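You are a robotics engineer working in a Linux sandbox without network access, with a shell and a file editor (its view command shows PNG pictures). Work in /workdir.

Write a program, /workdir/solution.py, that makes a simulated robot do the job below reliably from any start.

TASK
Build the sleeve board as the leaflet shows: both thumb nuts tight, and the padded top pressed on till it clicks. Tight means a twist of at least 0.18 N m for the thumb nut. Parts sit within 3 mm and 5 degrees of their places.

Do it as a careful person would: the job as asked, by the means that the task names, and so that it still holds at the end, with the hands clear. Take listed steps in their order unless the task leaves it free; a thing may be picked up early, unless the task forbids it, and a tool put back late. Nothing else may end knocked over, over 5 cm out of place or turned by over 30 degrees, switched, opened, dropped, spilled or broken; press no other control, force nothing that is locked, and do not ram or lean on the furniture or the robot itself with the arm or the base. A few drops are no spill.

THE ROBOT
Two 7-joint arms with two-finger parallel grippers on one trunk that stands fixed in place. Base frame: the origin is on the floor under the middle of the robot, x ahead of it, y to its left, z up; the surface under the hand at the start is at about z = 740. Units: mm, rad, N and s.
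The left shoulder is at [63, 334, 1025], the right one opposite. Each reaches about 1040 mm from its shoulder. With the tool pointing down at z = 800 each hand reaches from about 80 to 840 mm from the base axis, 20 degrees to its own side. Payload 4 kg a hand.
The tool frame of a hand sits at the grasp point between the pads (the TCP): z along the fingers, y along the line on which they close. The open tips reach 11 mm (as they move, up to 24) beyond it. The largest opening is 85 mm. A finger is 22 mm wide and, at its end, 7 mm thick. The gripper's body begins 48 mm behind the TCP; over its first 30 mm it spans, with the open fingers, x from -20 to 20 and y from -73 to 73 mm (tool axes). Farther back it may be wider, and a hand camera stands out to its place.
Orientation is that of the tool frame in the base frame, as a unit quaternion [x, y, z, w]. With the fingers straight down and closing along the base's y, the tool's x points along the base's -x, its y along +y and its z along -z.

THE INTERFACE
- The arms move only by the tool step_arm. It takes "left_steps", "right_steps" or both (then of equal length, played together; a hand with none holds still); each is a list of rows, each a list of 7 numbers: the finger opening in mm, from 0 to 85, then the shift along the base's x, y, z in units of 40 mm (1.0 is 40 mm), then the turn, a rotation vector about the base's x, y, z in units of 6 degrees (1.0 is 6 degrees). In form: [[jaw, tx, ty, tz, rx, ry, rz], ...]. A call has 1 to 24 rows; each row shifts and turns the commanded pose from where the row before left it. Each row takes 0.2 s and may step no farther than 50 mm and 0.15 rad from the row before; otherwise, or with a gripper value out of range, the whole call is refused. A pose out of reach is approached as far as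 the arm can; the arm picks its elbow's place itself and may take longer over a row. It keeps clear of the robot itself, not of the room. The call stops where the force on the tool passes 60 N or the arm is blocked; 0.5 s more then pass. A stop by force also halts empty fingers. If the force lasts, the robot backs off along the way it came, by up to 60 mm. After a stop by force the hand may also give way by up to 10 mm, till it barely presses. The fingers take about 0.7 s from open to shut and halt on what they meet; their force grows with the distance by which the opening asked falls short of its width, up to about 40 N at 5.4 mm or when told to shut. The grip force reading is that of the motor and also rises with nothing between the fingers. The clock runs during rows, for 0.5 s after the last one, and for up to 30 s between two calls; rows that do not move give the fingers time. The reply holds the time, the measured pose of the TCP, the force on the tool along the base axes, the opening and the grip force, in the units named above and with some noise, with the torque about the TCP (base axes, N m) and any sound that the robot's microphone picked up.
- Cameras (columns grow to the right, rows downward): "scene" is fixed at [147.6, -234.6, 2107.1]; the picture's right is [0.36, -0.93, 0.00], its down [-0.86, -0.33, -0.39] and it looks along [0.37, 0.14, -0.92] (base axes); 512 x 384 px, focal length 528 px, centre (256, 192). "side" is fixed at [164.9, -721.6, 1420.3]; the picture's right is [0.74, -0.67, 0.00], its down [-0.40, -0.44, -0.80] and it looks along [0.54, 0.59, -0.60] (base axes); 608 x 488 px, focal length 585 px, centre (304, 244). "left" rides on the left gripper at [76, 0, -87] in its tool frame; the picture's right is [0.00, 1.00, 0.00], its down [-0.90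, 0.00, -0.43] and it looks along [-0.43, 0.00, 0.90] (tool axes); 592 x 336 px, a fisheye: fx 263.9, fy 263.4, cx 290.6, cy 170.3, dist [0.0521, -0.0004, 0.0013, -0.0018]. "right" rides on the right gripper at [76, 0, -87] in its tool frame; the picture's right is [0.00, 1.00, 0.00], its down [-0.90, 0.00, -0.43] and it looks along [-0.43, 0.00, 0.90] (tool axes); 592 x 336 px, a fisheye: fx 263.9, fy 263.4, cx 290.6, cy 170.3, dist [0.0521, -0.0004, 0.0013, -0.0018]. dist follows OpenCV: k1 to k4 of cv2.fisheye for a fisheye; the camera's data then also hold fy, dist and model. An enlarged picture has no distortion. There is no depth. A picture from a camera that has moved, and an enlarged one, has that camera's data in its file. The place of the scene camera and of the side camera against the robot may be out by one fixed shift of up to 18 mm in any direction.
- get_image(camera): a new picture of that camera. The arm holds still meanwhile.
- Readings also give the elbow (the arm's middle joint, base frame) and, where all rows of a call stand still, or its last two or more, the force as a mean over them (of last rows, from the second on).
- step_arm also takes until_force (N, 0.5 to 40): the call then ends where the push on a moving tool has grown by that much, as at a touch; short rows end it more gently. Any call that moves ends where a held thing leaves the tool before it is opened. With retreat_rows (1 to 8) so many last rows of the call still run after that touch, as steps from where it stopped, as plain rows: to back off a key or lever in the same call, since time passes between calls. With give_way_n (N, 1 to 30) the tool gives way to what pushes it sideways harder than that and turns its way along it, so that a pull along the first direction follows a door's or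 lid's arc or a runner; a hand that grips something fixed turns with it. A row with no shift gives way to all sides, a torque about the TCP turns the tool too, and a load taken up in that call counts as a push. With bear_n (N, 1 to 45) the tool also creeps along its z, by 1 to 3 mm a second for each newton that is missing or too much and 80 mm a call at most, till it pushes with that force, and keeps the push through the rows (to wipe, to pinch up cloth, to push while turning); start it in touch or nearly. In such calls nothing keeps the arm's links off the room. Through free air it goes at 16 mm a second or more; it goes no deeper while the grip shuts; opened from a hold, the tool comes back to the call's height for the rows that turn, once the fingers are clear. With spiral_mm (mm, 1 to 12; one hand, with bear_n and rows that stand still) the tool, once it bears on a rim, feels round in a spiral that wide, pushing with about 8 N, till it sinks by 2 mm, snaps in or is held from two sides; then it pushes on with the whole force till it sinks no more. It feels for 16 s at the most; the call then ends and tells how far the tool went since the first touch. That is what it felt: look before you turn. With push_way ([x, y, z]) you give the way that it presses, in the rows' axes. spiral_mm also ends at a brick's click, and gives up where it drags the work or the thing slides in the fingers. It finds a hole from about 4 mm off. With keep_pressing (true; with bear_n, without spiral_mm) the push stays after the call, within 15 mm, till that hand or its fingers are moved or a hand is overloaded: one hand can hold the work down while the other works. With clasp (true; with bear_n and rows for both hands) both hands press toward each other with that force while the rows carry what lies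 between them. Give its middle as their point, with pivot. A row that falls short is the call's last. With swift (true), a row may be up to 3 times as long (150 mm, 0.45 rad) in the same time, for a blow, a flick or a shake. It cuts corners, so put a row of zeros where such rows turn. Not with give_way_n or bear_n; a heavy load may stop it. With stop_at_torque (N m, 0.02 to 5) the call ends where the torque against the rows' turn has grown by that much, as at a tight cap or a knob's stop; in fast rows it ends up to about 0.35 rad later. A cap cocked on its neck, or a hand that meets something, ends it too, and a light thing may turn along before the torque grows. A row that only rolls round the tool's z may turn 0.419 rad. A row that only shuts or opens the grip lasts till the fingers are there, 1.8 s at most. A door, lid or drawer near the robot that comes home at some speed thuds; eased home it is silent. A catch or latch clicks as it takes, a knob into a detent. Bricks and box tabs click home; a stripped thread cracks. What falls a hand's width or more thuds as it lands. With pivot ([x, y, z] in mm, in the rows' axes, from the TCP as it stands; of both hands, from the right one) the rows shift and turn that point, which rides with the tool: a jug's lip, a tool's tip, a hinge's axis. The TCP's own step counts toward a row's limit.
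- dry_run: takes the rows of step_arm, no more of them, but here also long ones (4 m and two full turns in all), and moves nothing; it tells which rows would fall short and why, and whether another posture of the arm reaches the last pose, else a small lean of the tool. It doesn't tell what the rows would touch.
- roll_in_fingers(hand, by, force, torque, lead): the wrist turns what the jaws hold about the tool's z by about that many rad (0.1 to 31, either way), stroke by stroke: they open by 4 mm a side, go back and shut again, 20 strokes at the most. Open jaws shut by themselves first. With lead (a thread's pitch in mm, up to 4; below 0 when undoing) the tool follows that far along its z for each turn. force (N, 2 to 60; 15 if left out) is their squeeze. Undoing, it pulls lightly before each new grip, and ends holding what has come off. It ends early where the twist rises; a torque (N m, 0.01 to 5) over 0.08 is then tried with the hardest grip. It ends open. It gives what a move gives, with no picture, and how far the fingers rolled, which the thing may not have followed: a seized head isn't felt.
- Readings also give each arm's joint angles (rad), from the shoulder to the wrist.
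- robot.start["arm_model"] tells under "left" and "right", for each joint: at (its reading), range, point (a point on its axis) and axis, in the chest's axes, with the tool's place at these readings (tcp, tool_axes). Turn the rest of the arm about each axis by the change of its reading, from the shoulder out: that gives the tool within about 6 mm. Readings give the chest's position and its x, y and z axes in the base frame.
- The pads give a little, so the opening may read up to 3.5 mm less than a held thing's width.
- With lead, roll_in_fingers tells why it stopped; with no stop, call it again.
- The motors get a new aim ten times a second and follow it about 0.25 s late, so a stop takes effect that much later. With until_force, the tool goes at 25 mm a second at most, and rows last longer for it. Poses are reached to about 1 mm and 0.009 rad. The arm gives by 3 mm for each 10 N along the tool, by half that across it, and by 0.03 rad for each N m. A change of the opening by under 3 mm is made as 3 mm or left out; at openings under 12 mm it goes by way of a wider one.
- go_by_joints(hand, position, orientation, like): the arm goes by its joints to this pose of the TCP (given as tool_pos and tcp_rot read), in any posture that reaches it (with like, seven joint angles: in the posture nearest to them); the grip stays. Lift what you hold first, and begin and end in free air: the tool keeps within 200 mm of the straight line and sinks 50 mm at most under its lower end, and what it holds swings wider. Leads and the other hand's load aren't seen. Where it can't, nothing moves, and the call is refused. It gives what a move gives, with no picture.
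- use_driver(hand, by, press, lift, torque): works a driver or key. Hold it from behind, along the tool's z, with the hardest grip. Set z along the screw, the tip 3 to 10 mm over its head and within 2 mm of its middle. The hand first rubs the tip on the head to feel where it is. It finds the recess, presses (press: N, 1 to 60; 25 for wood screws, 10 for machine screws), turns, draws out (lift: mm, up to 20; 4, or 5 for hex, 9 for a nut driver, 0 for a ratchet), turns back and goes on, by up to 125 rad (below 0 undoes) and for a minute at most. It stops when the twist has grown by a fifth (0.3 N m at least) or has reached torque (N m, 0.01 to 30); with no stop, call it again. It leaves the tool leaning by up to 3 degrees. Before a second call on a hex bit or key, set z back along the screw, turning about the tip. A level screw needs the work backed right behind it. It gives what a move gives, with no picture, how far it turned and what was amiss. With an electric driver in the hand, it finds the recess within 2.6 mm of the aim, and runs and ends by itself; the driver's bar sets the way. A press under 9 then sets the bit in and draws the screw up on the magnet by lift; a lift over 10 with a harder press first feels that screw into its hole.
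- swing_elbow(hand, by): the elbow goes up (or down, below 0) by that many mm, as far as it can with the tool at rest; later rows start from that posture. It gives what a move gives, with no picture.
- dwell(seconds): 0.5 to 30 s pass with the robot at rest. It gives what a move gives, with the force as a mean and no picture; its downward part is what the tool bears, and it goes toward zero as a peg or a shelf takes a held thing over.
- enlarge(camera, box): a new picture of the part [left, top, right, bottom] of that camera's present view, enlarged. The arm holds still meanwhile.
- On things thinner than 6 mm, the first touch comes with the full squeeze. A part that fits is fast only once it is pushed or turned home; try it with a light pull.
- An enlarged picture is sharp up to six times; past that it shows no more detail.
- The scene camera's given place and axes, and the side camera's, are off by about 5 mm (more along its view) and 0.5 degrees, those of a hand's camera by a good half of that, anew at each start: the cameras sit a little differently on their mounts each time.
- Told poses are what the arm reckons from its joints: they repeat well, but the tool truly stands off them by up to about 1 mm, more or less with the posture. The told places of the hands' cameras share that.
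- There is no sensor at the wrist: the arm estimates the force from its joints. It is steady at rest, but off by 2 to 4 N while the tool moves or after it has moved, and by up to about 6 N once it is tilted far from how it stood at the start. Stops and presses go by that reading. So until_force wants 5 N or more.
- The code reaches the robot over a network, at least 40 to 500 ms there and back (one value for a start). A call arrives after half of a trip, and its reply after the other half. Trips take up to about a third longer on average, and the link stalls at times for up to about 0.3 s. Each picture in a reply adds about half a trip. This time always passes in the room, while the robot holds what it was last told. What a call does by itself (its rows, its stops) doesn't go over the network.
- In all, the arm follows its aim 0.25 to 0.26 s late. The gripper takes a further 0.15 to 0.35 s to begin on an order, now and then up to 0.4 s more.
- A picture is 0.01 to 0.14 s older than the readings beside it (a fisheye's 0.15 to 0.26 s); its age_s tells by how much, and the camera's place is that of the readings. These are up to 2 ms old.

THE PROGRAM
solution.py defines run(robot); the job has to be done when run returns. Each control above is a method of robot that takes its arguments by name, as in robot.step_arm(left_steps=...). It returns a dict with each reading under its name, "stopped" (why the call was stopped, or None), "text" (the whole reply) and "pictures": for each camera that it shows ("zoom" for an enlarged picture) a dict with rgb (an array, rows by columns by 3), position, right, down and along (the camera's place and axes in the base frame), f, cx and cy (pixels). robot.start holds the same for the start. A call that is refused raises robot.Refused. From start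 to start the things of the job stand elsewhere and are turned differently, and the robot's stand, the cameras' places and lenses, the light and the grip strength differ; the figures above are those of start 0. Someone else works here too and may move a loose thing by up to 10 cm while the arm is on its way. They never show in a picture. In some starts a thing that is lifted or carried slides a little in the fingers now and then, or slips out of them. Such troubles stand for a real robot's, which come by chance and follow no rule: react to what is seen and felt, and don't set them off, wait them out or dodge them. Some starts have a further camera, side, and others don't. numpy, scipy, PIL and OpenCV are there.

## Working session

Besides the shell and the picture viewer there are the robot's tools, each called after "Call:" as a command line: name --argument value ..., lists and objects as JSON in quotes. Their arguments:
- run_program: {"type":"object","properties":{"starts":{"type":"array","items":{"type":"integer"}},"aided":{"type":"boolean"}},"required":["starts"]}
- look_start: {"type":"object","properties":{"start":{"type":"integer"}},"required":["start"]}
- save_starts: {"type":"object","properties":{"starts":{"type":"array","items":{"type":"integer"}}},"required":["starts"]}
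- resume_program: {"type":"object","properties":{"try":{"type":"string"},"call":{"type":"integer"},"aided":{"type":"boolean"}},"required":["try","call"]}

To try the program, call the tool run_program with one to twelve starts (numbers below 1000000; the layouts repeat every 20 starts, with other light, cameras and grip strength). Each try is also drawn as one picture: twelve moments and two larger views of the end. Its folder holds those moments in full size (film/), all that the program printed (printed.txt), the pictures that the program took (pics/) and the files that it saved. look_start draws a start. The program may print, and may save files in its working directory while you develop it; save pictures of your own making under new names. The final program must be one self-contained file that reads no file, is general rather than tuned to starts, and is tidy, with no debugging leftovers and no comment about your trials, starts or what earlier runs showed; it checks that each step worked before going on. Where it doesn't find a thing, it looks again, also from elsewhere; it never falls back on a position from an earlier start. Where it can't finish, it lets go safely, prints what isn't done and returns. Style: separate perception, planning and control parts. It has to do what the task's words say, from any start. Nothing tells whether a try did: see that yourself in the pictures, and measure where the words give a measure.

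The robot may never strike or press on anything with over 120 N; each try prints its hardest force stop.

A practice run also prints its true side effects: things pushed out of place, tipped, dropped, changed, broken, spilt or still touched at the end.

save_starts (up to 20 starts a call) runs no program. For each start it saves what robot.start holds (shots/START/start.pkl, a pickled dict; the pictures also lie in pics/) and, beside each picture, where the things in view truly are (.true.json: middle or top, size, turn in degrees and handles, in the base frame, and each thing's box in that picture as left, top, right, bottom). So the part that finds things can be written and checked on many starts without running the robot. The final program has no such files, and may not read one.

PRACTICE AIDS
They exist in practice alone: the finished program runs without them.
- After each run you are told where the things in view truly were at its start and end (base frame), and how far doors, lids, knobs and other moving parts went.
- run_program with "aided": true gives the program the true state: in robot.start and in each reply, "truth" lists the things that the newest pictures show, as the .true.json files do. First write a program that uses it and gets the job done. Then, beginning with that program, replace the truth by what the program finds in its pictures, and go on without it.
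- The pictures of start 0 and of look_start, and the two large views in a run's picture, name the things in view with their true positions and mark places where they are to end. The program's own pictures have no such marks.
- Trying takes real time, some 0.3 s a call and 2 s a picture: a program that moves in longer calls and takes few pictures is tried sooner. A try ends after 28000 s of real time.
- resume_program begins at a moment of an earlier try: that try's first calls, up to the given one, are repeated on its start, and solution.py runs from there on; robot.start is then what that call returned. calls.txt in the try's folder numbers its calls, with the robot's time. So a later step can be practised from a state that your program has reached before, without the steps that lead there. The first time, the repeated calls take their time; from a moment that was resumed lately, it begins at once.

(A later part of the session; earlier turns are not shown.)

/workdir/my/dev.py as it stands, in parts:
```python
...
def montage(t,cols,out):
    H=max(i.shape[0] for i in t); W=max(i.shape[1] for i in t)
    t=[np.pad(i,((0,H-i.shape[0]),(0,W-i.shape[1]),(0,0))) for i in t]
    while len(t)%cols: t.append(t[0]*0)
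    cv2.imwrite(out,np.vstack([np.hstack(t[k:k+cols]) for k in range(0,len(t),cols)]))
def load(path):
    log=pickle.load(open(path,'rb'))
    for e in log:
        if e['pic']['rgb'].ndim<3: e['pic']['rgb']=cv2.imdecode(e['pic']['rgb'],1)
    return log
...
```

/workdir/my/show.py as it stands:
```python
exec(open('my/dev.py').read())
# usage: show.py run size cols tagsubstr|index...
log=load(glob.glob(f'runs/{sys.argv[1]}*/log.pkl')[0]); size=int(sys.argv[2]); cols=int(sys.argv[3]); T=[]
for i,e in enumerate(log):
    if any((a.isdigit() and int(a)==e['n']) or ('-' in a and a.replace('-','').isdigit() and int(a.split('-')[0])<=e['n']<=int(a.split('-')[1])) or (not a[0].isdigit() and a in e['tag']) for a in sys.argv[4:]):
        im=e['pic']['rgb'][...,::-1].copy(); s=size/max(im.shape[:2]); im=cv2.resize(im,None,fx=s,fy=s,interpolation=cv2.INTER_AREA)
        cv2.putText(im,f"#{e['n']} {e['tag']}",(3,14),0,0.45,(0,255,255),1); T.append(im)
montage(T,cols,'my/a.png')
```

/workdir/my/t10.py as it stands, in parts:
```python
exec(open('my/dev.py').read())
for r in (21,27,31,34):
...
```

View /workdir/my/a.png

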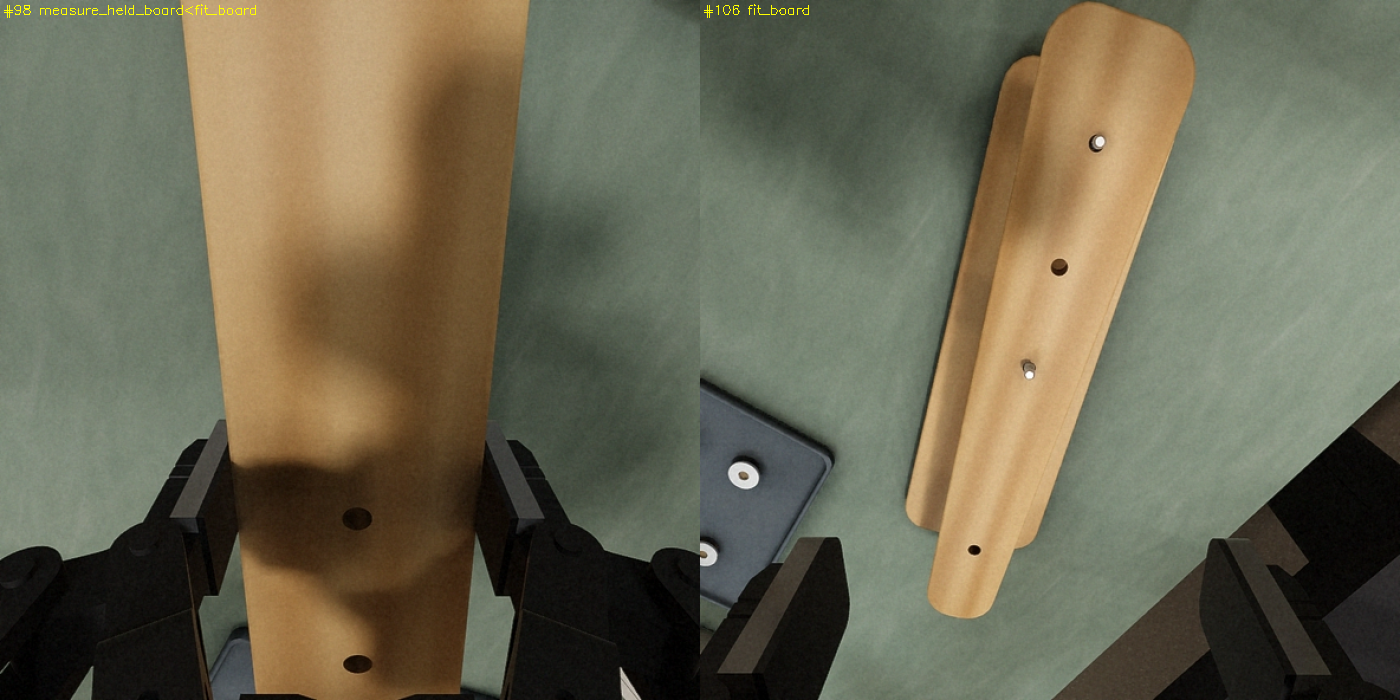

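```bash
cd /workdir && awk '/spot_board \[.arm/{f=1} f' runs/009_start33/trace.txt | grep -v " pic " | sed -n 8,75p | cut -c1-230
```

```text
  #86 184.0 (3s) fetch_board<fit_board step r until=7.0 [676.7, -292.9, 794.6] F[-1.4, 0.5, -1.0] Tz-0.04 w76.3 j0.16  
  #87 185.5 (1s) fetch_board<fit_board step r until=7.0 [676.7, -292.8, 777.6] F[-1.0, 1.0, -0.8] Tz-0.07 w76.3 j0.16  
  #88 187.5 (2s) fetch_board<fit_board step r  [676.8, -292.6, 778.0] F[-1.0, 0.9, -0.5] Tz-0.11 w59.7 j0.16  
     = measure_held ['arm'] ([-14.79   0.03  -0.87] r[-0.05  0.1  -0.14] 0.94)
  #90 189.9 (2s) fetch_board<fit_board step r  [676.8, -292.5, 912.3] F[-0.1, 1.1, -3.0] Tz-0.11 w59.7 j0.15  
  #91 191.4 (2s) fetch_board<fit_board step r  [591.3, -308.1, 912.6] F[-0.2, 0.0, -3.0] Tz-0.08 w59.7 j0.17  
  #92 194.8 (3s) sight_seat<fit_board step r  [568.7, 0.7, 927.0] F[-1.6, 1.5, -3.4] Tz0.07 w59.2 j-1.58  
     = measure_upright ['bolt'] ([642.92  -5.26 867.04] r[0. 0. 0.] 0.71)
  #94 197.3 (2s) sight_seat<fit_board step r  [523.8, 107.0, 927.0] F[-1.1, 1.7, -2.6] Tz-0.06 w59.2 j-1.78  
     = measure_upright ['bolt'] ([598.74 100.8  867.05] r[0. 0. 0.] 0.76)
  #96 200.2 (3s) fit_board step r  [644.6, -8.4, 894.9] F[-1.7, 1.2, -3.2] Tz-0.06 w59.2 j-1.55  
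     = measure_held ['arm'] ([-12.59   0.13  -3.92] r[-0.02 -1.79 -0.36] 0.97)
  #98 201.8 (1s) lower<fit_board step r  [645.1, -9.9, 895.3] F[-1.5, 1.2, -2.5] Tz-0.02 w59.2 j-1.56  
  #99 203.2 (1s) lower<fit_board step r  [645.2, -10.2, 890.0] F[-1.4, 0.1, -2.6] Tz0.06 w59.2 j-1.56  
  #100 204.5 (1s) lower<fit_board step r  [644.3, -9.7, 887.5] F[-2.5, -0.1, -2.1] Tz0.02 w59.2 j-1.55  
  #101 206.0 (2s) lower<fit_board step r until=7.0 [644.4, -10.1, 885.8] F[-2.3, 0.5, -2.3] Tz0.05 w59.2 j-1.55  stopped in row 4 (right hand): TOUCH
  #102 217.2 (20s) lower<fit_board step r bear_=10.0 spira=4.0 push_=[0.0, 0.0, -1.0] [640.8, -4.1, 855.1] F[-1.1, 1.1, -0.2] Tz-0.06 w59.2 j-1.55 {'the right tool went since the first touch': [-3.6, 6.1, -15.4]} stopped in row 2 
  #103 218.3 (2s) lower<fit_board step r until=7.0 [640.9, -4.1, 855.0] F[-2.5, 0.3, 5.2] Tz-0.05 w59.2 j-1.55  
  #104 220.2 (3s) fit_board step r  [640.8, -4.0, 855.0] F[-0.8, 1.0, -0.3] Tz-0.04 w74.8 j-1.55  
  #105 221.8 (1s) fit_board step r  [641.4, -4.1, 906.4] F[-1.4, 0.5, -0.6] Tz-0.09 w74.8 j-1.57  
  #106 224.2 (1s) fit_board step r  [634.8, -71.8, 1079.2] F[-1.2, 0.8, -1.1] Tz0.02 w74.8 j-1.46  
     = measure_board ['arm'] ([644.98 -15.   850.8 ] r[  0.    0.  112.6] 0.59)
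  #108 228.6 (2s) use<fit_round step r  [349.1, -559.3, 999.4] F[-0.8, 0.2, -0.8] Tz-0.15 w74.8 j0.12  
  #109 231.5 (1s) fetch_round<fit_round step l  [532.5, 385.6, 912.5] F[1.0, -0.2, -0.8] Tz-0.01 w38.8 j0.01  
     = identify [] (washer [531.83 385.95 755.66] r[0. 0. 0.] 0.86)
  #111 233.0 (1s) fetch_round<fit_round step l  [531.2, 386.4, 912.5] F[0.9, 0.1, -2.0] Tz-0.04 w38.8 j-0.02  
  #112 238.5 (3s) fetch_round<fit_round step l until=7.0 [531.6, 386.5, 799.3] F[2.5, -0.2, 0.4] Tz0.13 w38.8 j-0.02  
  #113 240.4 (1s) fetch_round<fit_round step l until=7.0 [531.5, 386.3, 773.0] F[1.0, 0.3, -0.9] Tz0.15 w38.8 j-0.02  
     = measure_upright ['washer'] ([532.17 385.84 754.57] r[0. 0. 0.] 0.98)
  #115 242.3 (1s) fetch_round<fit_round step l  [531.6, 386.3, 773.2] F[1.0, 0.5, -0.6] Tz0.15 w24.0 j-0.02  
  #116 244.5 (2s) sight_bolt<fit_round step l  [531.7, 386.1, 912.5] F[1.2, 0.0, -1.6] Tz-0.02 w24.0 j-0.01  
  #117 248.4 (4s) sight_bolt<fit_round step l  [618.9, 7.0, 899.5] F[0.8, -0.5, 0.1] Tz0.05 w24.0 j-0.07  
     = measure_held ['washer'] ([ -0.68  -0.09 -18.29] r[ 0.11  0.15 -0.32] 0.94)
     = measure_upright ['bolt'] ([637.53  -4.6  866.99] r[0. 0. 0.] 0.62)
  #119 250.1 (1s) lower<fit_round step l  [637.0, -4.4, 899.4] F[0.9, -0.6, -1.3] Tz0.0 w24.0 j-0.06  
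  #120 251.4 (1s) lower<fit_round step l  [637.2, -4.5, 893.9] F[2.7, -1.1, -1.7] Tz0.04 w24.0 j-0.05  
  #121 252.7 (1s) lower<fit_round step l  [636.4, -4.0, 890.2] F[1.7, 0.0, -0.2] Tz-0.02 w24.0 j-0.06  
  #122 254.5 (3s) lower<fit_round step l until=7.0 [636.6, -4.3, 886.0] F[0.8, 0.0, 0.5] Tz0.03 w24.0 j-0.06  stopped in row 5 (left hand): TOUCH
  #123 260.6 (13s) lower<fit_round step l bear_=10.0 spira=4.0 push_=[0.0, 0.0, -1.0] [640.1, -6.3, 879.5] F[1.8, -0.6, -1.2] Tz-0.09 w23.6 j-0.06 {'the left tool went since the first touch': [3.1, -2.0, -6.8]} stopped in row 2 (l
  #124 262.4 (3s) lower<fit_round step l until=7.0 [640.4, -6.6, 876.0] F[1.8, 0.9, -0.1] Tz0.05 w23.6 j-0.06  stopped in row 5 (left hand): TOUCH
  #125 264.1 (2s) fit_round step l  [640.4, -6.6, 876.0] F[1.6, 1.1, -0.9] Tz0.06 w39.3 j-0.06  
  #126 265.3 (1s) check_seated<fit_round step l  [639.9, -6.0, 910.9] F[1.6, -0.2, -2.1] Tz-0.1 w39.3 j-0.05  
  #127 266.6 (1s) check_seated<fit_round step l  [639.9, -5.9, 910.6] F[1.6, -0.6, -2.1] Tz-0.11 w39.3 j-0.05  
     = measure_upright ['washer'] ([639.01  -4.76 851.71] r[0. 0. 0.] 0.26)
the washer on the middle bolt: the washer is not on its seat
  #129 270.3 (2s) fetch_round<fit_round step l  [541.2, 296.8, 910.8] F[1.0, -2.1, -1.4] Tz0.0 w39.3 j-0.02  
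     = identify [] (washer [540.5  296.46 755.53] r[0. 0. 0.] 0.87)
  #131 271.7 (1s) fetch_round<fit_round step l  [541.2, 296.5, 910.5] F[1.5, -1.5, -1.6] Tz-0.03 w39.3 j-0.04  
  #132 277.3 (3s) fetch_round<fit_round step l until=7.0 [540.2, 296.7, 792.9] F[2.6, 0.3, -1.2] Tz0.15 w39.3 j-0.06  
  #133 279.0 (1s) fetch_round<fit_round step l until=7.0 [540.6, 296.7, 770.6] F[0.2, -1.2, 1.0] Tz0.07 w39.3 j-0.06  
     = measure_upright ['washer'] ([540.17 296.27 754.62] r[0. 0. 0.] 0.97)
  #135 280.9 (1s) fetch_round<fit_round step l  [540.4, 296.7, 770.6] F[0.1, -1.2, 1.0] Tz0.08 w23.6 j-0.06  
  #136 283.0 (2s) sight_bolt<fit_round step l  [540.1, 296.4, 909.6] F[1.5, -0.6, -2.6] Tz-0.09 w23.6 j-0.04  
  #137 286.3 (3s) sight_bolt<fit_round step l  [619.9, 5.7, 894.4] F[2.1, -0.7, 1.1] Tz-0.01 w23.6 j-0.07  
     = measure_held ['washer'] ([  0.54   0.21 -15.82] r[ 0.36 -0.08 -0.3 ] 0.95)
     = measure_upright ['bolt'] ([642.39  -4.66 867.  ] r[0. 0. 0.] 0.36)
  #139 287.7 (1s) scene<find_board step l  [619.3, 6.1, 908.3] F[1.9, -0.5, -0.9] Tz-0.07 w23.6 j-0.07  
  #140 291.8 (4s) scene<find_board step l  [349.6, 559.9, 998.9] F[2.7, 0.3, -2.3] Tz-0.07 w23.6 j0.07  
     = spot_board ['base'] ([632.   0. 758.] r[  0.   0. 111.] 0.64)
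  #142 297.3 (6s) find_board<find_base step l  [619.7, 7.0, 1048.9] F[1.6, -0.6, -0.4] Tz-0.06 w23.6 j-1.55  
     = spot_board ['base'] ([644. -12. 758.] r[  0.   0. 114.] 0.75)
     = measure_board ['base'] ([644.25 -11.63 757.01] r[  0.     0.   112.76] 0.74)
     = measure_upright ['bolt'] ([638.7    3.31 867.  ] r[0. 0. 0.] 0.88)
     = measure_upright ['thumb nut'] ([643.14  -2.74 864.5 ] r[0. 0. 0.] 0.23)
     = measure_upright ['bolt'] ([649.53 -21.91 867.  ] r[0. 0. 0.] 0.01)
     = measure_upright ['thumb nut'] ([647.33 -20.97 864.5 ] r[0. 0. 0.] 0.05)
  #146 302.8 (5s) sight_bolt<fit_round step l  [617.5, 13.7, 895.3] F[1.6, 0.8, -0.5] Tz0.07 w23.1 j-0.08  
     = measure_held ['washer'] ([  0.17   0.12 -14.04] r[ 0.4  -0.38 -0.3 ] 0.93)
```

```bash
cd /workdir && python3 my/show.py 009_start33 450 3 97 107 118 128 138 145 && sed -n 95,128p runs/009_start33/calls.txt | cut -c1-200
```

```text
95 197.5 s enlarge
96 200.2 s step_arm
97 200.4 s enlarge
98 201.8 s step_arm
99 203.2 s step_arm
100 204.5 s step_arm
101 206.0 s step_arm
102 217.2 s step_arm
103 218.3 s step_arm
104 220.2 s step_arm
105 221.8 s step_arm
106 224.2 s step_arm
107 224.5 s enlarge
108 228.6 s step_arm
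109 231.5 s step_arm
110 231.7 s enlarge
111 233.0 s step_arm
112 238.5 s step_arm
113 240.4 s step_arm
114 240.7 s enlarge
115 242.3 s step_arm
116 244.5 s step_arm
117 248.4 s step_arm
118 248.6 s enlarge
119 250.1 s step_arm
120 251.4 s step_arm
121 252.7 s step_arm
122 254.5 s step_arm
123 260.6 s step_arm
124 262.4 s step_arm
125 264.1 s step_arm
126 265.3 s step_arm
127 266.6 s step_arm
128 266.8 s enlarge
```

View /workdir/my/a.png

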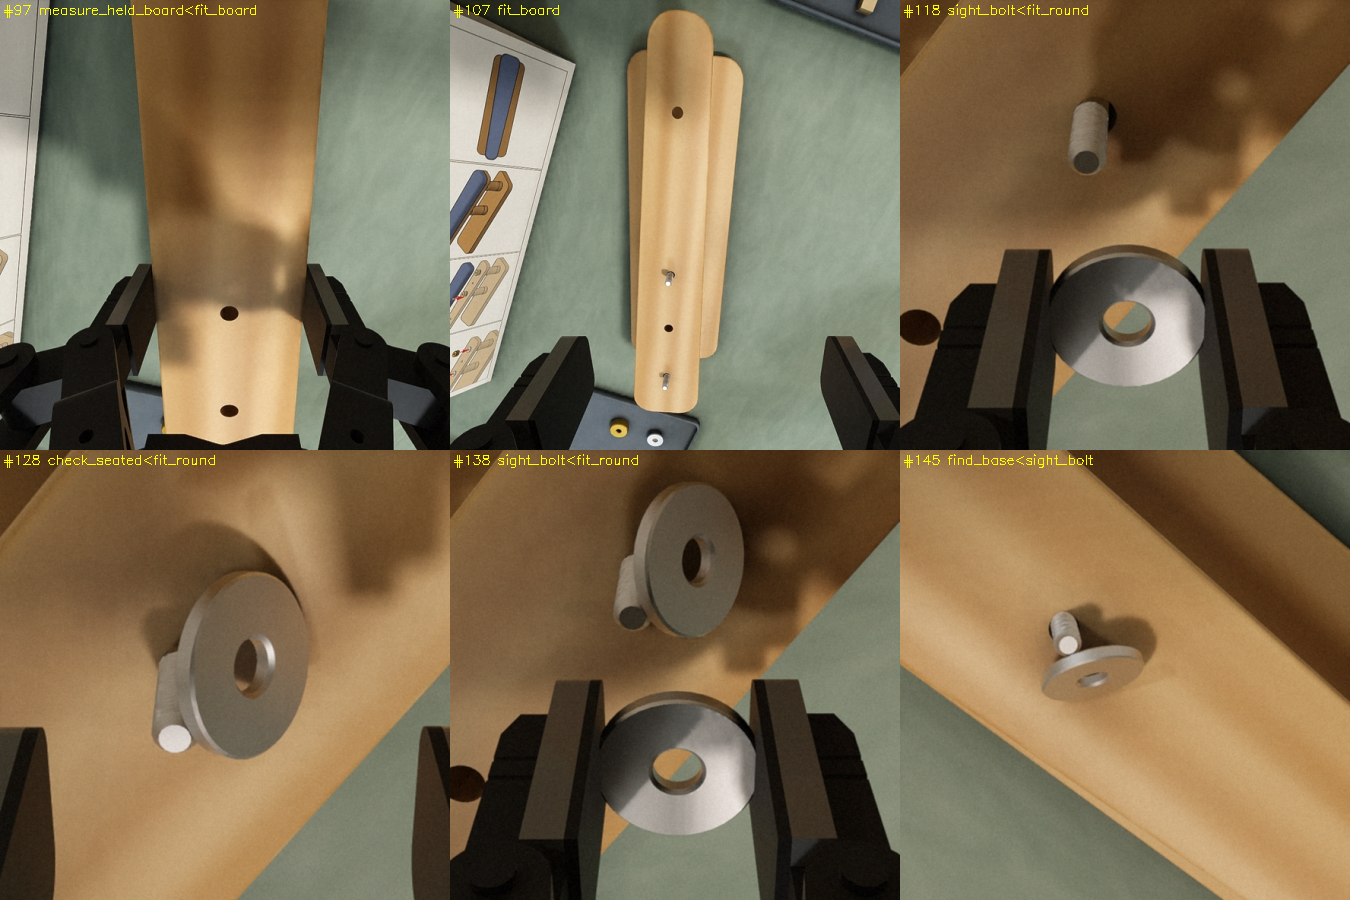

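```bash
cd /workdir && grep -B14 -m1 "washer is not on its seat" runs/009_start38/trace.txt | cut -c1-200; grep -B6 -m1 "nut is not on its seat" runs/009_start23/trace.txt | cut -c1-200; grep "\['bolt'\]\|\['base'\]" runs/009_start23/trace.txt | cut -c1-100; echo; grep "\['bolt'\]\|\['base'\]" runs/009_start38/trace.txt | cut -c1-100; grep -A22 -m1 "peg hole" runs/009_start54/trace.txt | grep " = " | cut -c1-150; grep "pic right" runs/009_start54/trace.txt | sed -n 8,22p
```

```text
  #120 pic left (1s) sight_bolt<fit_round
     = measure_held ['washer'] ([ -0.64  -0.26 -16.65] r[-0.32 -0.11  0.13] 0.94)
     = measure_upright ['bolt'] ([587.85 144.06 866.89] r[0. 0. 0.] 0.72)
  #121 232.0 (1s) lower<fit_round step l  [587.1, 143.5, 895.4] F[0.2, 0.9, -0.8] Tz0.02 w23.6 j0.12  
  #122 233.3 (1s) lower<fit_round step l  [587.3, 144.2, 891.8] F[1.3, 0.8, -0.7] Tz-0.05 w23.6 j0.11  
  #123 234.5 (1s) lower<fit_round step l  [587.4, 144.0, 889.5] F[1.1, 0.8, -1.0] Tz0.04 w23.6 j0.12  
  #124 236.2 (2s) lower<fit_round step l until=7.0 [586.9, 144.1, 882.1] F[-0.1, 0.8, -0.9] Tz0.06 w23.6 j0.12  stopped in row 6 (left hand): TOUCH
  #125 254.5 (87s) lower<fit_round step l bear_=10.0 spira=4.0 push_=[0.0, 0.0, -1.0] [588.1, 138.9, 873.5] F[-0.6, 0.4, 7.6] Tz0.14 w23.6 j0.12 {'the left tool went since the first touch': [1.0, -5.3
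  #126 255.9 (8s) lower<fit_round step l until=7.0 [587.7, 139.0, 873.6] F[2.4, 0.0, -1.1] Tz0.12 w23.6 j0.11  stopped in row 4 (left hand): TOUCH
  #127 257.3 (4s) fit_round step l  [586.4, 138.2, 873.3] F[2.0, -1.7, -1.3] Tz0.09 w38.4 j0.12  
  #128 258.4 (1s) check_seated<fit_round step l  [586.3, 138.8, 911.1] F[1.9, 1.3, -0.4] Tz-0.08 w38.4 j0.11  
  #129 259.6 (1s) check_seated<fit_round step l  [586.5, 138.1, 910.7] F[1.4, -0.2, -0.8] Tz-0.01 w38.4 j0.10  
  #130 pic left (1s) check_seated<fit_round
     = measure_upright ['washer'] ([590.08 138.99 852.1 ] r[0. 0. 0.] 0.49)
the washer on the outer bolt: the washer is not on its seat
  #147 471.2 (111s) tighten roll l by=31.0 force=15 torqu=0.08 lead=1.0 [560.5, -82.6, 877.4] F[-0.5, 0.6, 0.5] Tz-0.17 w37.0 j1.75 {'fingers rolled': 8.587, 'strokes': 5} the twist at the wrist rose 
  #148 485.8 (21s) tighten roll l by=0.8 force=15 torqu=0.3 lead=1.0 [560.2, -82.9, 877.8] F[-1.8, -0.1, 0.3] Tz-0.19 w38.9 j1.76 {'fingers rolled': 0.593, 'strokes': 2} the twist at the wrist rose to
  #149 486.8 (1s) check_seated<tighten step l  [560.1, -82.7, 910.7] F[-1.2, 0.5, -0.2] Tz-0.21 w38.9 j1.77  
  #150 488.0 (1s) check_seated<tighten step l  [560.2, -82.8, 910.5] F[-1.1, 0.1, 0.2] Tz-0.2 w38.9 j1.77  
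  #151 pic left (1s) check_seated<tighten
     = measure_upright ['thumb nut'] ([563.01 -82.76 865.21] r[0. 0. 0.] 0.23)
tightening the nut on the middle bolt: the thumb nut is not on its seat
     = spot_board ['base'] ([584. -80. 758.] r[0. 0. 9.] 0.91)
     = spot_board ['base'] ([588. -80. 758.] r[ 0.  0. 12.] 0.89)
     = measure_board ['base'] ([585.36 -82.44 758.87] r[ 0.    0.   10.61] 0.75)
     = measure_upright ['bolt'] ([599.47 -75.93 867.  ] r[0. 0. 0.] 0.00)
     = measure_upright ['bolt'] ([570.46 -85.47 867.  ] r[0. 0. 0.] 0.91)
     = measure_upright ['bolt'] ([570.18 -85.65 866.98] r[0. 0. 0.] 0.71)
     = measure_upright ['bolt'] ([ 457.24 -106.49  866.97] r[0. 0. 0.] 0.72)
     = measure_upright ['bolt'] ([577.07 -84.41 867.14] r[0. 0. 0.] 0.94)
     = measure_upright ['bolt'] ([ 462.38 -106.18  867.03] r[0. 0. 0.] 0.91)
     = measure_upright ['bolt'] ([570.77 -80.22 867.54] r[0. 0. 0.] 0.92)
     = measure_upright ['bolt'] ([ 455.12 -102.06  866.81] r[0. 0. 0.] 0.94)
     = measure_upright ['bolt'] ([566.87 -87.1  867.05] r[0. 0. 0.] 0.81)
     = measure_upright ['bolt'] ([ 451.74 -108.78  866.97] r[0. 0. 0.] 0.94)
     = measure_upright ['bolt'] ([570.76 -85.65 867.04] r[0. 0. 0.] 0.74)
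     = measure_upright ['bolt'] ([ 457.94 -107.04  867.  ] r[0. 0. 0.] 0.77)
     = measure_upright ['bolt'] ([570.29 -85.95 866.99] r[0. 0. 0.] 0.79)
     = measure_upright ['bolt'] ([ 456.99 -106.94  867.04] r[0. 0. 0.] 0.73)
     = measure_upright ['bolt'] ([570.46 -85.86 867.01] r[0. 0. 0.] 0.88)

     = spot_board ['base'] ([544.   8. 758.] r[ 0.  0. 75.] 0.91)
     = spot_board ['base'] ([548.  16. 758.] r[ 0.  0. 75.] 0.89)
     = measure_board ['base'] ([548.13  18.4  756.45] r[ 0.    0.   73.81] 1.00)
     = measure_upright ['bolt'] ([553.02  34.34 867.  ] r[0. 0. 0.] 0.92)
     = measure_upright ['bolt'] ([541.32   3.77 867.  ] r[0. 0. 0.] 0.00)
     = measure_upright ['bolt'] ([552.79  34.39 866.98] r[0. 0. 0.] 0.72)
     = measure_upright ['bolt'] ([586.39 144.73 866.97] r[0. 0. 0.] 0.73)
     = measure_upright ['bolt'] ([554.88  35.71 867.03] r[0. 0. 0.] 0.93)
     = measure_upright ['bolt'] ([588.73 147.12 867.15] r[0. 0. 0.] 0.83)
     = measure_upright ['bolt'] ([549.92  34.55 867.04] r[0. 0. 0.] 0.92)
     = measure_upright ['bolt'] ([584.57 146.55 867.45] r[0. 0. 0.] 0.98)
     = measure_upright ['bolt'] ([550.72  30.42 867.07] r[0. 0. 0.] 0.92)
     = measure_upright ['bolt'] ([584.72 142.35 866.95] r[0. 0. 0.] 0.86)
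     = measure_upright ['bolt'] ([552.66  32.92 867.03] r[0. 0. 0.] 0.72)
     = measure_upright ['bolt'] ([586.64 143.56 867.03] r[0. 0. 0.] 0.70)
     = measure_upright ['bolt'] ([554.54  33.67 866.93] r[0. 0. 0.] 0.76)
     = measure_upright ['bolt'] ([587.85 144.06 866.89] r[0. 0. 0.] 0.72)
     = measure_upright ['peg hole'] ([587.96  58.92 848.51] r[0. 0. 0.] 0.47)
     = spot_board ['base'] ([656. -24. 758.] r[  0.   0. 129.] 0.81)
     = spot_board ['base'] ([588.  36. 758.] r[  0.   0. 132.] 0.56)
     = measure_board ['base'] ([594.3   23.04 757.99] r[  0.     0.   130.73] 0.41)
     = spot_board ['base'] ([592.  36. 758.] r[  0.   0. 132.] 0.61)
     = measure_board ['base'] ([588.82  35.93 758.03] r[  0.     0.   130.73] 0.41)
     = spot_board ['base'] ([632.  -4. 758.] r[  0.   0. 129.] 0.22)
     = spot_board ['base'] ([620.  24. 758.] r[  0.   0. 129.] 0.49)
  #95 pic right (1s) sight_seat<fit_board
  #97 pic right (1s) sight_seat<fit_board
  #99 pic right (1s) measure_held_board<fit_board
  #107 pic right (1s) fit_board
  #217 pic right (1s) find_board<fetch_board
  #218 pic right (1s) find_board<fetch_board
  #220 pic right (1s) fetch_board<fit_board
  #225 pic right (1s) measure_held_board<fetch_board
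  #229 pic right (1s) sight_seat<fit_board
  #247 pic right (1s) sight_seat<fit_board
  #265 pic right (1s) sight_seat<fit_board
  #283 pic right (1s) sight_seat<fit_board
  #301 pic right (1s) sight_seat<fit_board
  #318 pic right (1s) sight_seat<fit_board
```

```bash
cd /workdir && cat > my/show2.py <<'E'
exec(open('my/dev.py').read())
# usage: show2.py size cols run:call,call ...
size=int(sys.argv[1]); cols=int(sys.argv[2]); T=[]
for a in sys.argv[3:]:
    r,c=a.split(':'); log={e['n']:e for e in pickle.load(open(glob.glob(f'runs/{r}*/log.pkl')[0],'rb'))}
    for n in c.split(','):
        e=log[int(n)]; im=cv2.imdecode(e['pic']['rgb'],1)[...,::-1].copy(); s=size/max(im.shape[:2]); im=cv2.resize(im,None,fx=s,fy=s,interpolation=cv2.INTER_AREA)
        cv2.putText(im,f"{r} #{e['n']} {e['tag']}",(3,14),0,0.45,(0,255,255),1); T.append(im)
montage(T,cols,'my/a.png')
E
python3 my/show2.py 480 3 009_start38:120,130 009_start23:151 009_start54:220,225,229
```

```text
(no output)
```

View /workdir/my/a.png

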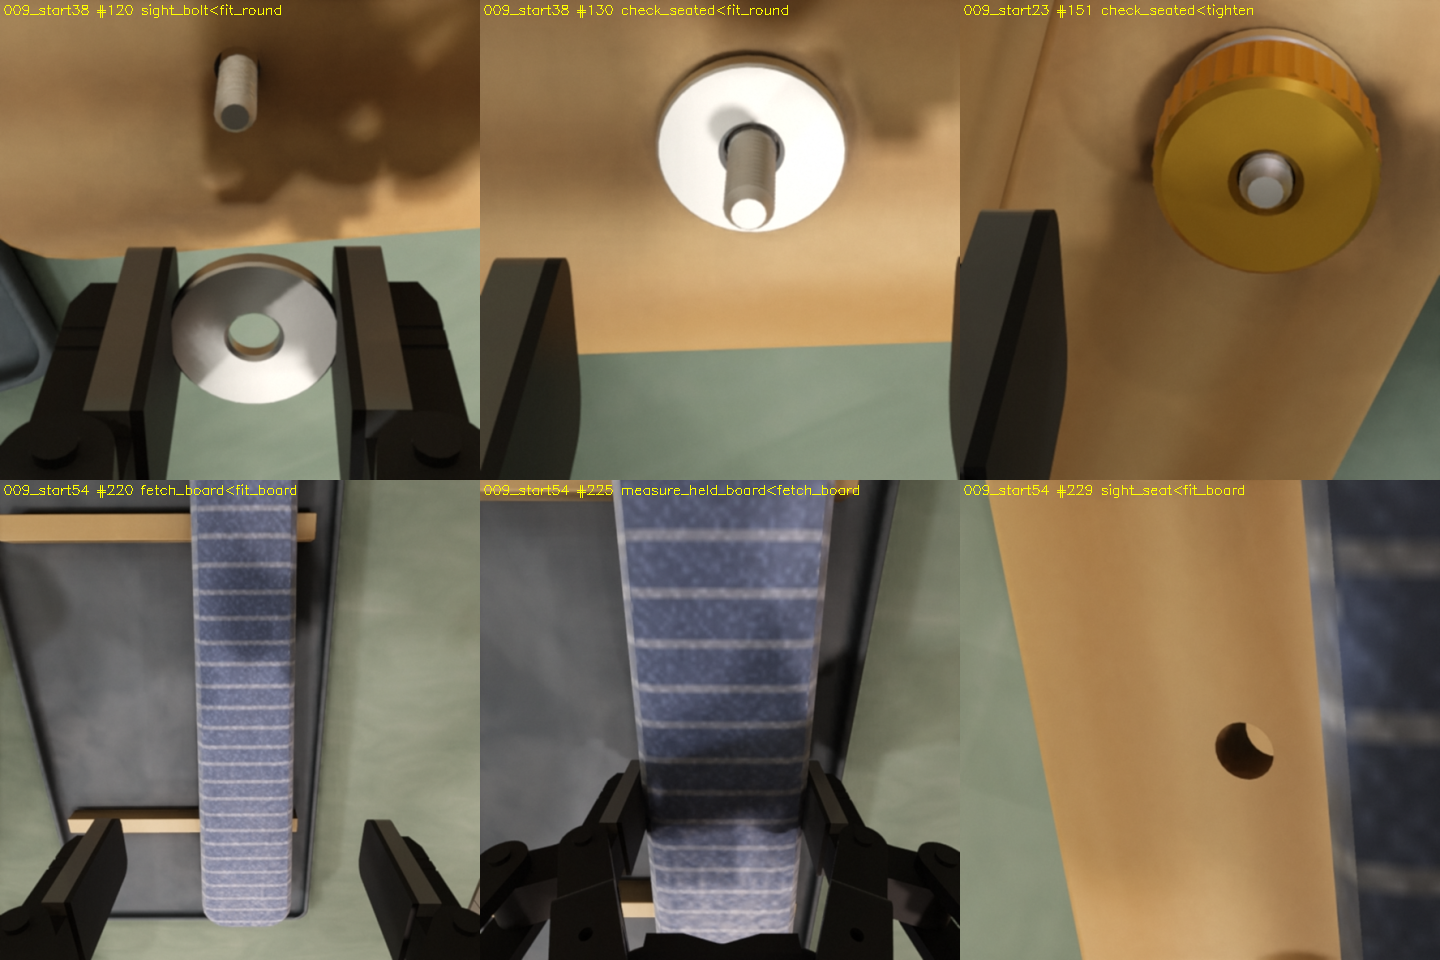

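```bash
cd /workdir && for s in 41 47 51 54 23 25 33 38; do echo == $s; grep "= identify\|measure_board\|plan_base\|measure_held" runs/009_start$s/trace.txt | head -26 | sed 's/ *= //; s/measure_//; s/  */ /g; s/r\[0. 0. 0.\]//' | cut -c1-90 | paste -sd'|' | cut -c1-1700; done; ls runs/009_start51 runs/009_start51/film
```

```text
== 41
board ['base'] ([580.21 -23.17 757.6 ] r[ 0. 0. 116.39] 1.00)|plan_base_move [] [-40. 40. 0. 0. 0. -0.21]|board ['base'] ([544.52 15.59 757.95] r[ 0. 0. 109.93] 1.00)|identify [] (post [771.85 324.83 820.01]  0.79)|held ['post'] ([ 0.47 -0.05 7.69] r[ 0.19 -0.15 0.25] 0.93)|identify [] (post [775.98 234.74 819.38]  0.74)|held ['post'] ([ 0.71 -0.06 6.84] r[-0.32 -1.98 0.01] 0.88)|board ['arm'] ([ 755.03 -345. 773.35] r[ 0. 0. 174.7] 0.95)| #90 pic right (1s) held_board<fetch_board|held ['arm'] ([-10.86 -0.43 -0.35] r[-0.12 0.06 0.06] 0.94)| #98 pic right (1s) held_board<fit_board|held ['arm'] ([-10.5 -0.48 -0.36] r[-0.1 0.02 0.05] 0.95)|board ['arm'] ([543.56 15.34 848.52] r[ 0. 0. -70.73] 0.32)
== 47
board ['base'] ([568.02 84.72 757.03] r[ 0. 0. 27.8] 0.87)|identify [] (post [631.88 444.68 820.54]  0.79)|held ['post'] ([-0.12 0.67 6.44] r[-0.62 -0.19 0.31] 0.87)|identify [] (post [642.08 355.74 821.21]  0.83)|held ['post'] ([0.55 0.1 5.33] r[0.67 0.22 0.06] 0.86)|board ['arm'] ([ 780.19 -193.39 775.8 ] r[ -0. -0. -165.45] 0.97)| #73 pic right (1s) held_board<fetch_board|held ['arm'] ([-14.59 0.16 0.06] r[ 0.22 0.49 -0.06] 0.91)| #81 pic right (1s) held_board<fit_board|held ['arm'] ([-14.68 0. -0.09] r[ 0.26 0.52 -0.19] 0.96)|board ['arm'] ([571.7 84.53 850.72] r[ -0. -0. -152.36] 0.86)|identify [] (washer [515.76 432.26 757.67]  0.79)|held ['washer'] ([ -0.53 0.1 -17.4 ] r[-0.45 0.4 0.01] 0.93)|identify [] (washer [525.63 342.57 757.93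]  0.78)|held ['washer'] ([ 0.18 0.21 -18.48] r[-0.21 -0.11 0.19] 0.99)|identify [] (thumb nut [570.45 437.72 759.4 ]  0.72)|held ['thumb nut'] ([ 0.87 0.13 -11.92] r[ 0.24 -0.61 0.01] 0.88)|identify [] (thumb nut [580.27 348.85 759.12]  0.71)|held ['thumb nut'] ([ 0.07 0.16 -12.03] r[ 0.21 -0.27 0.21] 0.83)|board ['padded top'] ([ 803.09 -283.95 785.91] r[ -0. -0. -165.38] 0.70)| #207 pic right (1s) held_board<fetch_board| #215 pic right (1s) held_board<fit_board|board ['padded top'] ([574.12 86.04 875.17] r[ -0. -0. -154.02] 0.82)
== 51
board ['base'] ([663.83 -23.78 757.36] r[ 0. 0. 97.72] 1.00)|plan_base_move [] [-70. 10. 0. 0. 0. -0.52]|board ['base'] ([596.63 -13.9 757.59] r[ -0. -0. -91.57] 1.00)|plan_base_move [] [-20. 0. 0. 0. 0. -0.21]|board ['base'] ([581.1 -13.36 757.31] r[ 0. 0. 86.06] 1.00)|plan_base_move [] [-20. 0. 0. 0. 0. -0.1]|board ['base'] ([563.19 -11.73 757.31] r[ 0. 0. 83.78] 1.00)|identify [] (post [679.5 227.89 819.71]  0.77)|held ['post'] ([-0.01 -0.52 5.51] r[ 0.49 -0.04 -0.41] 0.93)|identify [] (post [683.21 317.56 818.66]  0.75)|held ['post'] ([ 0.91 -0.33 7.37] r[ 0.44 0.11 -0.15] 0.91)|board ['arm'] ([ 730.63 -308.28 775.62] r[ -0. -0. -177.2] 0.95)| #122 pic right (1s) held_board<fetch_board|held ['arm'] ([-14.4 -0.12 -1.54] r[-0.08 0.05 -0.13] 0.92)| #130 pic right (1s) held_board<fit_board|held ['arm'] ([-14.3 0.17 -1.48] r[-0.01 0.16 -0.19] 0.97)|board ['arm'] ([564.73 -9.61 850.18] r[ -0. -0. -95.97] 0.69)|identify [] (washer [566.29 322.09 756.05]  0.89)|held ['washer'] ([ -0.03 -0.62 -17.71] r[ 0.02 -0.15 0.03] 0.94)|identify [] (washer [563.17 232.15 756.18]  0.85)|held ['washer'] ([ 0.64 -0.36 -14.8 ] r[-0.1 -0.01 0.1 ] 0.94)|identify [] (thumb nut [621.04 320.26 757.39]  0.72)|held ['thumb nut'] ([ 0.53 -0.47 -12.62] r[-0.18 0.27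 -0.01] 0.85)|identify [] (thumb nut [617.78 230.42 757.88]  0.70)|held ['thumb nut'] ([ 0.97 -0.12 -12.81] r[-0.13 0.54 -0.12] 0.85)|board ['padded top'] ([ 734.18 -401.9 785.44] r[ -0. -0. -177.11] 0.65)
== 54
board ['base'] ([654.18 21.52 760.86] r[ 0. 0. 127.69] 1.00)|plan_base_move [] [-20. -20. 0. 0. 0. 0.]|board ['base'] ([634.89 1.94 760.86] r[ 0. 0. 128.26] 1.00)|identify [] (post [668.36 380.74 823.43]  0.74)|held ['post'] ([0.17 0.13 7.36] r[0.34 0.03 0.31] 0.91)|identify [] (post [685.07 291.93 823.19]  0.78)|held ['post'] ([ 0.19 -0.03 7.52] r[ 0.12 -0.03 -0.18] 0.91)|board ['arm'] ([ 735.09 -262.49 776.35] r[ -0. -0. -171.5] 0.89)| #91 pic right (1s) held_board<fetch_board|held ['arm'] ([-15.72 -0.1 0.69] r[-0.38 0.39 -0.16] 0.93)| #99 pic right (1s) held_board<fit_board|held ['arm'] ([-11.78 -0.21 -2.27] r[-0.36 -0.4 -0.12] 0.96)|board ['arm'] ([637.82 -1.06 850.91] r[ 0. 0. 128.43] 0.51)|identify [] (washer [553.45 358.98 759.82]  0.95)|held ['washer'] ([ -0.45 0.26 -15.89] r[-0.26 -0.25 0.09] 0.96)|identify [] (washer [570.35 270.27 760.19]  0.94)|held ['washer'] ([ -0.59 0.32 -15.37] r[ 0.04 0.23 -0.15] 0.98)|identify [] (thumb nut [607.37 369.21 761.94]  0.71)|held ['thumb nut'] ([ -0.02 -0.1 -11.44] r[ 0.37 -0.46 0.13] 0.91)|identify [] (thumb nut [624.39 280.75 761.85]  0.70)|held ['thumb nut'] ([ -0.94 0.13 -11.64] r[-0.44 -0.29 0.12] 0.91)|board ['padded top'] ([ 748.32 -354.69 785.85] r[ -0. -0. -171.38] 0.60)| #225 pic right (1s) held_board<fetch_board|board ['base'] ([594.3 23.04 757.99] r[ 0. 0. 130.73] 0.41)|board ['base'] ([588.82 35.93 758.03] r[ 0. 0. 130.73] 0.41)|board ['base'] ([626.71 7.36 758.01] r[ 0. 0. -51.32] 0.38)
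== 23
board ['base'] ([585.36 -82.44 758.87] r[ 0. 0. 10.61] 0.75)|identify [] (post [744.18 350.05 820.73]  0.77)|held ['post'] ([-0.06 -0.27 6.67] r[ 0.33 -0.17 0.06] 0.75)|identify [] (post [760.38 261.39 820.78]  0.76)|held ['post'] ([ 1.97 -0.29 6.59] r[-0.02 0.05 -0.32] 0.86)|board ['arm'] ([ 750.73 -298.28 774.74] r[ 0. 0. 176.45] 0.96)| #74 pic right (1s) held_board<fetch_board|held ['arm'] ([-12.04 0.13 -1.15] r[ 0.19 0.73 -0.05] 0.94)| #82 pic right (1s) held_board<fit_board|held ['arm'] ([-12.45 0.36 -1. ] r[ 0.25 0.83 -0.09] 0.98)|board ['arm'] ([587.99 -82.5 849.19] r[ -0. -0. -168.99] 0.89)|identify [] (washer [629.67 328.74 758.33]  0.80)|held ['washer'] ([ 0.1 -0.13 -15.78] r[-0.01 0.5 0.04] 0.93)|identify [] (washer [645.95 239.76 757.91]  0.77)|held ['washer'] ([ 1.2 0.02 -18.51] r[-0.3 0.39 -0.27] 0.89)|identify [] (thumb nut [683.15 338.7 759.12]  0.71)|held ['thumb nut'] ([ 1.26 -0.31 -13.05] r[ 0.19 -1.07 -0.04] 0.84)
== 25
board ['base'] ([572.97 49.83 757.62] r[ 0. 0. 164.12] 0.99)|plan_base_move [] [-30. 10. 0. 0. 0. 0.1]|board ['base'] ([545.34 58.41 757.4 ] r[ 0. 0. -14.47] 1.00)|identify [] (post [716.09 352.28 819.47]  0.77)|held ['post'] ([ 1.21 -0.51 6.24] r[-0.25 0.16 0.31] 0.84)|identify [] (post [712.84 262.42 819.66]  0.78)|held ['post'] ([ 0.26 -0.7 6.82] r[ 0.04 -0.09 0.17] 0.91)|board ['arm'] ([ 794.98 -266.51 776.19] r[ -0. -0. -175.13] 0.97)| #89 pic right (1s) held_board<fetch_board|held ['arm'] ([-14.94 0.03 -0.89] r[-0.08 -0.53 0.03] 0.94)| #97 pic right (1s) held_board<fit_board|held ['arm'] ([-14.55 0.29 -0.85] r[ 0.08 -0.58 -0.09] 0.94)|board ['arm'] ([544.75 60.24 850.55] r[ 0. 0. -14.63] 0.71)|identify [] (washer [599.46 356.19 756.81]  0.82)|held ['washer'] ([ 0.15 -0.62 -17.06] r[-0.25 0.13 -0.11] 0.88)|identify [] (washer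 [596.49 266.25 756.83]  0.85)|held ['washer'] ([ 0.41 -0.21 -17.25] r[-0.48 0.12 0.14] 0.93)|identify [] (thumb nut [654.48 354.15 757.97]  0.72)|held ['thumb nut'] ([ 0.63 -0.32 -13.09] r[-0.49 0.02 0.02] 0.83)|identify [] (thumb nut [651.32 264.37 758.43]  0.73)|held ['thumb nut'] ([ 1.86 -0.59 -13.79] r[-0.22 -0.35 -0.23] 0.86)|board ['padded top'] ([ 802.41 -359.84 786.2 ] r[ -0. -0. -175.05] 0.70)| #225 pic right (1s) held_board<fetch_board|board ['base'] ([543.49 58.85 758.02] r[ 0. 0. -14.78] 0.51)|board ['base'] ([543.36 58.93 757.88] r[ 0. 0. 165.22] 0.50)|board ['base'] ([543.38 58.66 757.91] r[ 0. 0. -14.76] 0.50)
== 33
board ['base'] ([664.41 -2.77 757.01] r[ 0. 0. 111.69] 1.00)|plan_base_move [] [-20. -20. 0. 0. 0. 0.]|board ['base'] ([647.15 -19.96 756.7 ] r[ 0. 0. 112.72] 1.00)|identify [] (post [656.37 306.54 818. ]  0.79)|held ['post'] ([0.85 0.46 6.94] r[-0.44 -0.44 -0.14] 0.92)|identify [] (post [648.41 396.19 818.48]  0.81)|held ['post'] ([0.09 0.16 6.14] r[-0.44 -0.11 -0.27] 0.88)|board ['arm'] ([ 689.6 -290.27 776.11] r[ -0. -0. -169.93] 0.96)| #89 pic right (1s) held_board<fetch_board|held ['arm'] ([-14.79 0.03 -0.87] r[-0.05 0.1 -0.14] 0.94)| #97 pic right (1s) held_board<fit_board|held ['arm'] ([-12.59 0.13 -3.92] r[-0.02 -1.79 -0.36] 0.97)|board ['arm'] ([644.98 -15. 850.8 ] r[ 0. 0. 112.6] 0.59)|identify [] (washer [531.83 385.95 755.66]  0.86)|held ['washer'] ([ -0.68 -0.09 -18.29] r[ 0.11 0.15 -0.32] 0.94)|identify [] (washer [540.5 296.46 755.53]  0.87)|held ['washer'] ([ 0.54 0.21 -15.82] r[ 0.36 -0.08 -0.3 ] 0.95)|board ['base'] ([644.25 -11.63 757.01] r[ 0. 0. 112.76] 0.74)|held ['washer'] ([ 0.17 0.12 -14.04] r[ 0.4 -0.38 -0.3 ] 0.93)|identify [] (thumb nut [586.98 390.69 757.35]  0.74)|identify [] (thumb nut [586.76 390.93 757.03]  0.73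)|identify [] (thumb nut [730.5 535.48 759.07]  0.23)|identify [] (thumb nut [586.88 390.79 756.97]  0.72)|identify [] (thumb nut [586.7 390.87 756.84]  0.73)
== 38
board ['base'] ([548.13 18.4 756.45] r[ 0. 0. 73.81] 1.00)|identify [] (post [651.43 384.88 817.34]  0.75)|held ['post'] ([ 0.19 -0.03 6.69] r[ 0.07 -0.22 0.01] 0.83)|identify [] (post [651.01 294.89 817.6 ]  0.76)|held ['post'] ([ 0.4 -0.41 5.9 ] r[-0.14 -0.03 0. ] 0.86)|board ['arm'] ([ 799.7 -275.59 774.22] r[ -0. -0. -178.58] 0.95)| #73 pic right (1s) held_board<fetch_board|held ['arm'] ([-13.94 -0.3 -0.35] r[ 0.04 -1.99 0.07] 0.93)| #81 pic right (1s) held_board<fit_board|held ['arm'] ([-7.51 0.13 -6.85] r[ 0.03 -3.79 -0.03] 0.94)|board ['arm'] ([547.95 17.56 848.93] r[ 0. 0. 72.77] 0.73)|identify [] (washer [534.95 385.62 755.48]  0.76)|held ['washer'] ([ 0.11 -0.23 -17.15] r[ 0.07 -0.07 0.23] 0.91)|identify [] (washer [534.3 295.6 755.17]  0.74)|held ['washer'] ([ -0.64 -0.26 -16.65] r[-0.32 -0.11 0.13] 0.94)|identify [] (thumb nut [589.83 385.3 756.75]  0.72)|identify [] (thumb nut [590. 385.36 757.02]  0.71)|identify [] (thumb nut [589.83 385.4 757.1 ]  0.72)|identify [] (thumb nut [590.04 385.26 757.28]  0.71)|identify [] (thumb nut [590.1 385.6 756.91]  0.71)
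runs/009_start51:
calls.txt
film
film.png
log.pkl
pics
printed.txt
solution.py
trace.txt

runs/009_start51/film:
00_0s.png
01_35s.png
02_63s.png
03_88s.png
04_121s.png
05_163s.png
06_238s.png
07_317s.png
08_555s.png
09_737s.png
10_835s.png
11_943s.png
```

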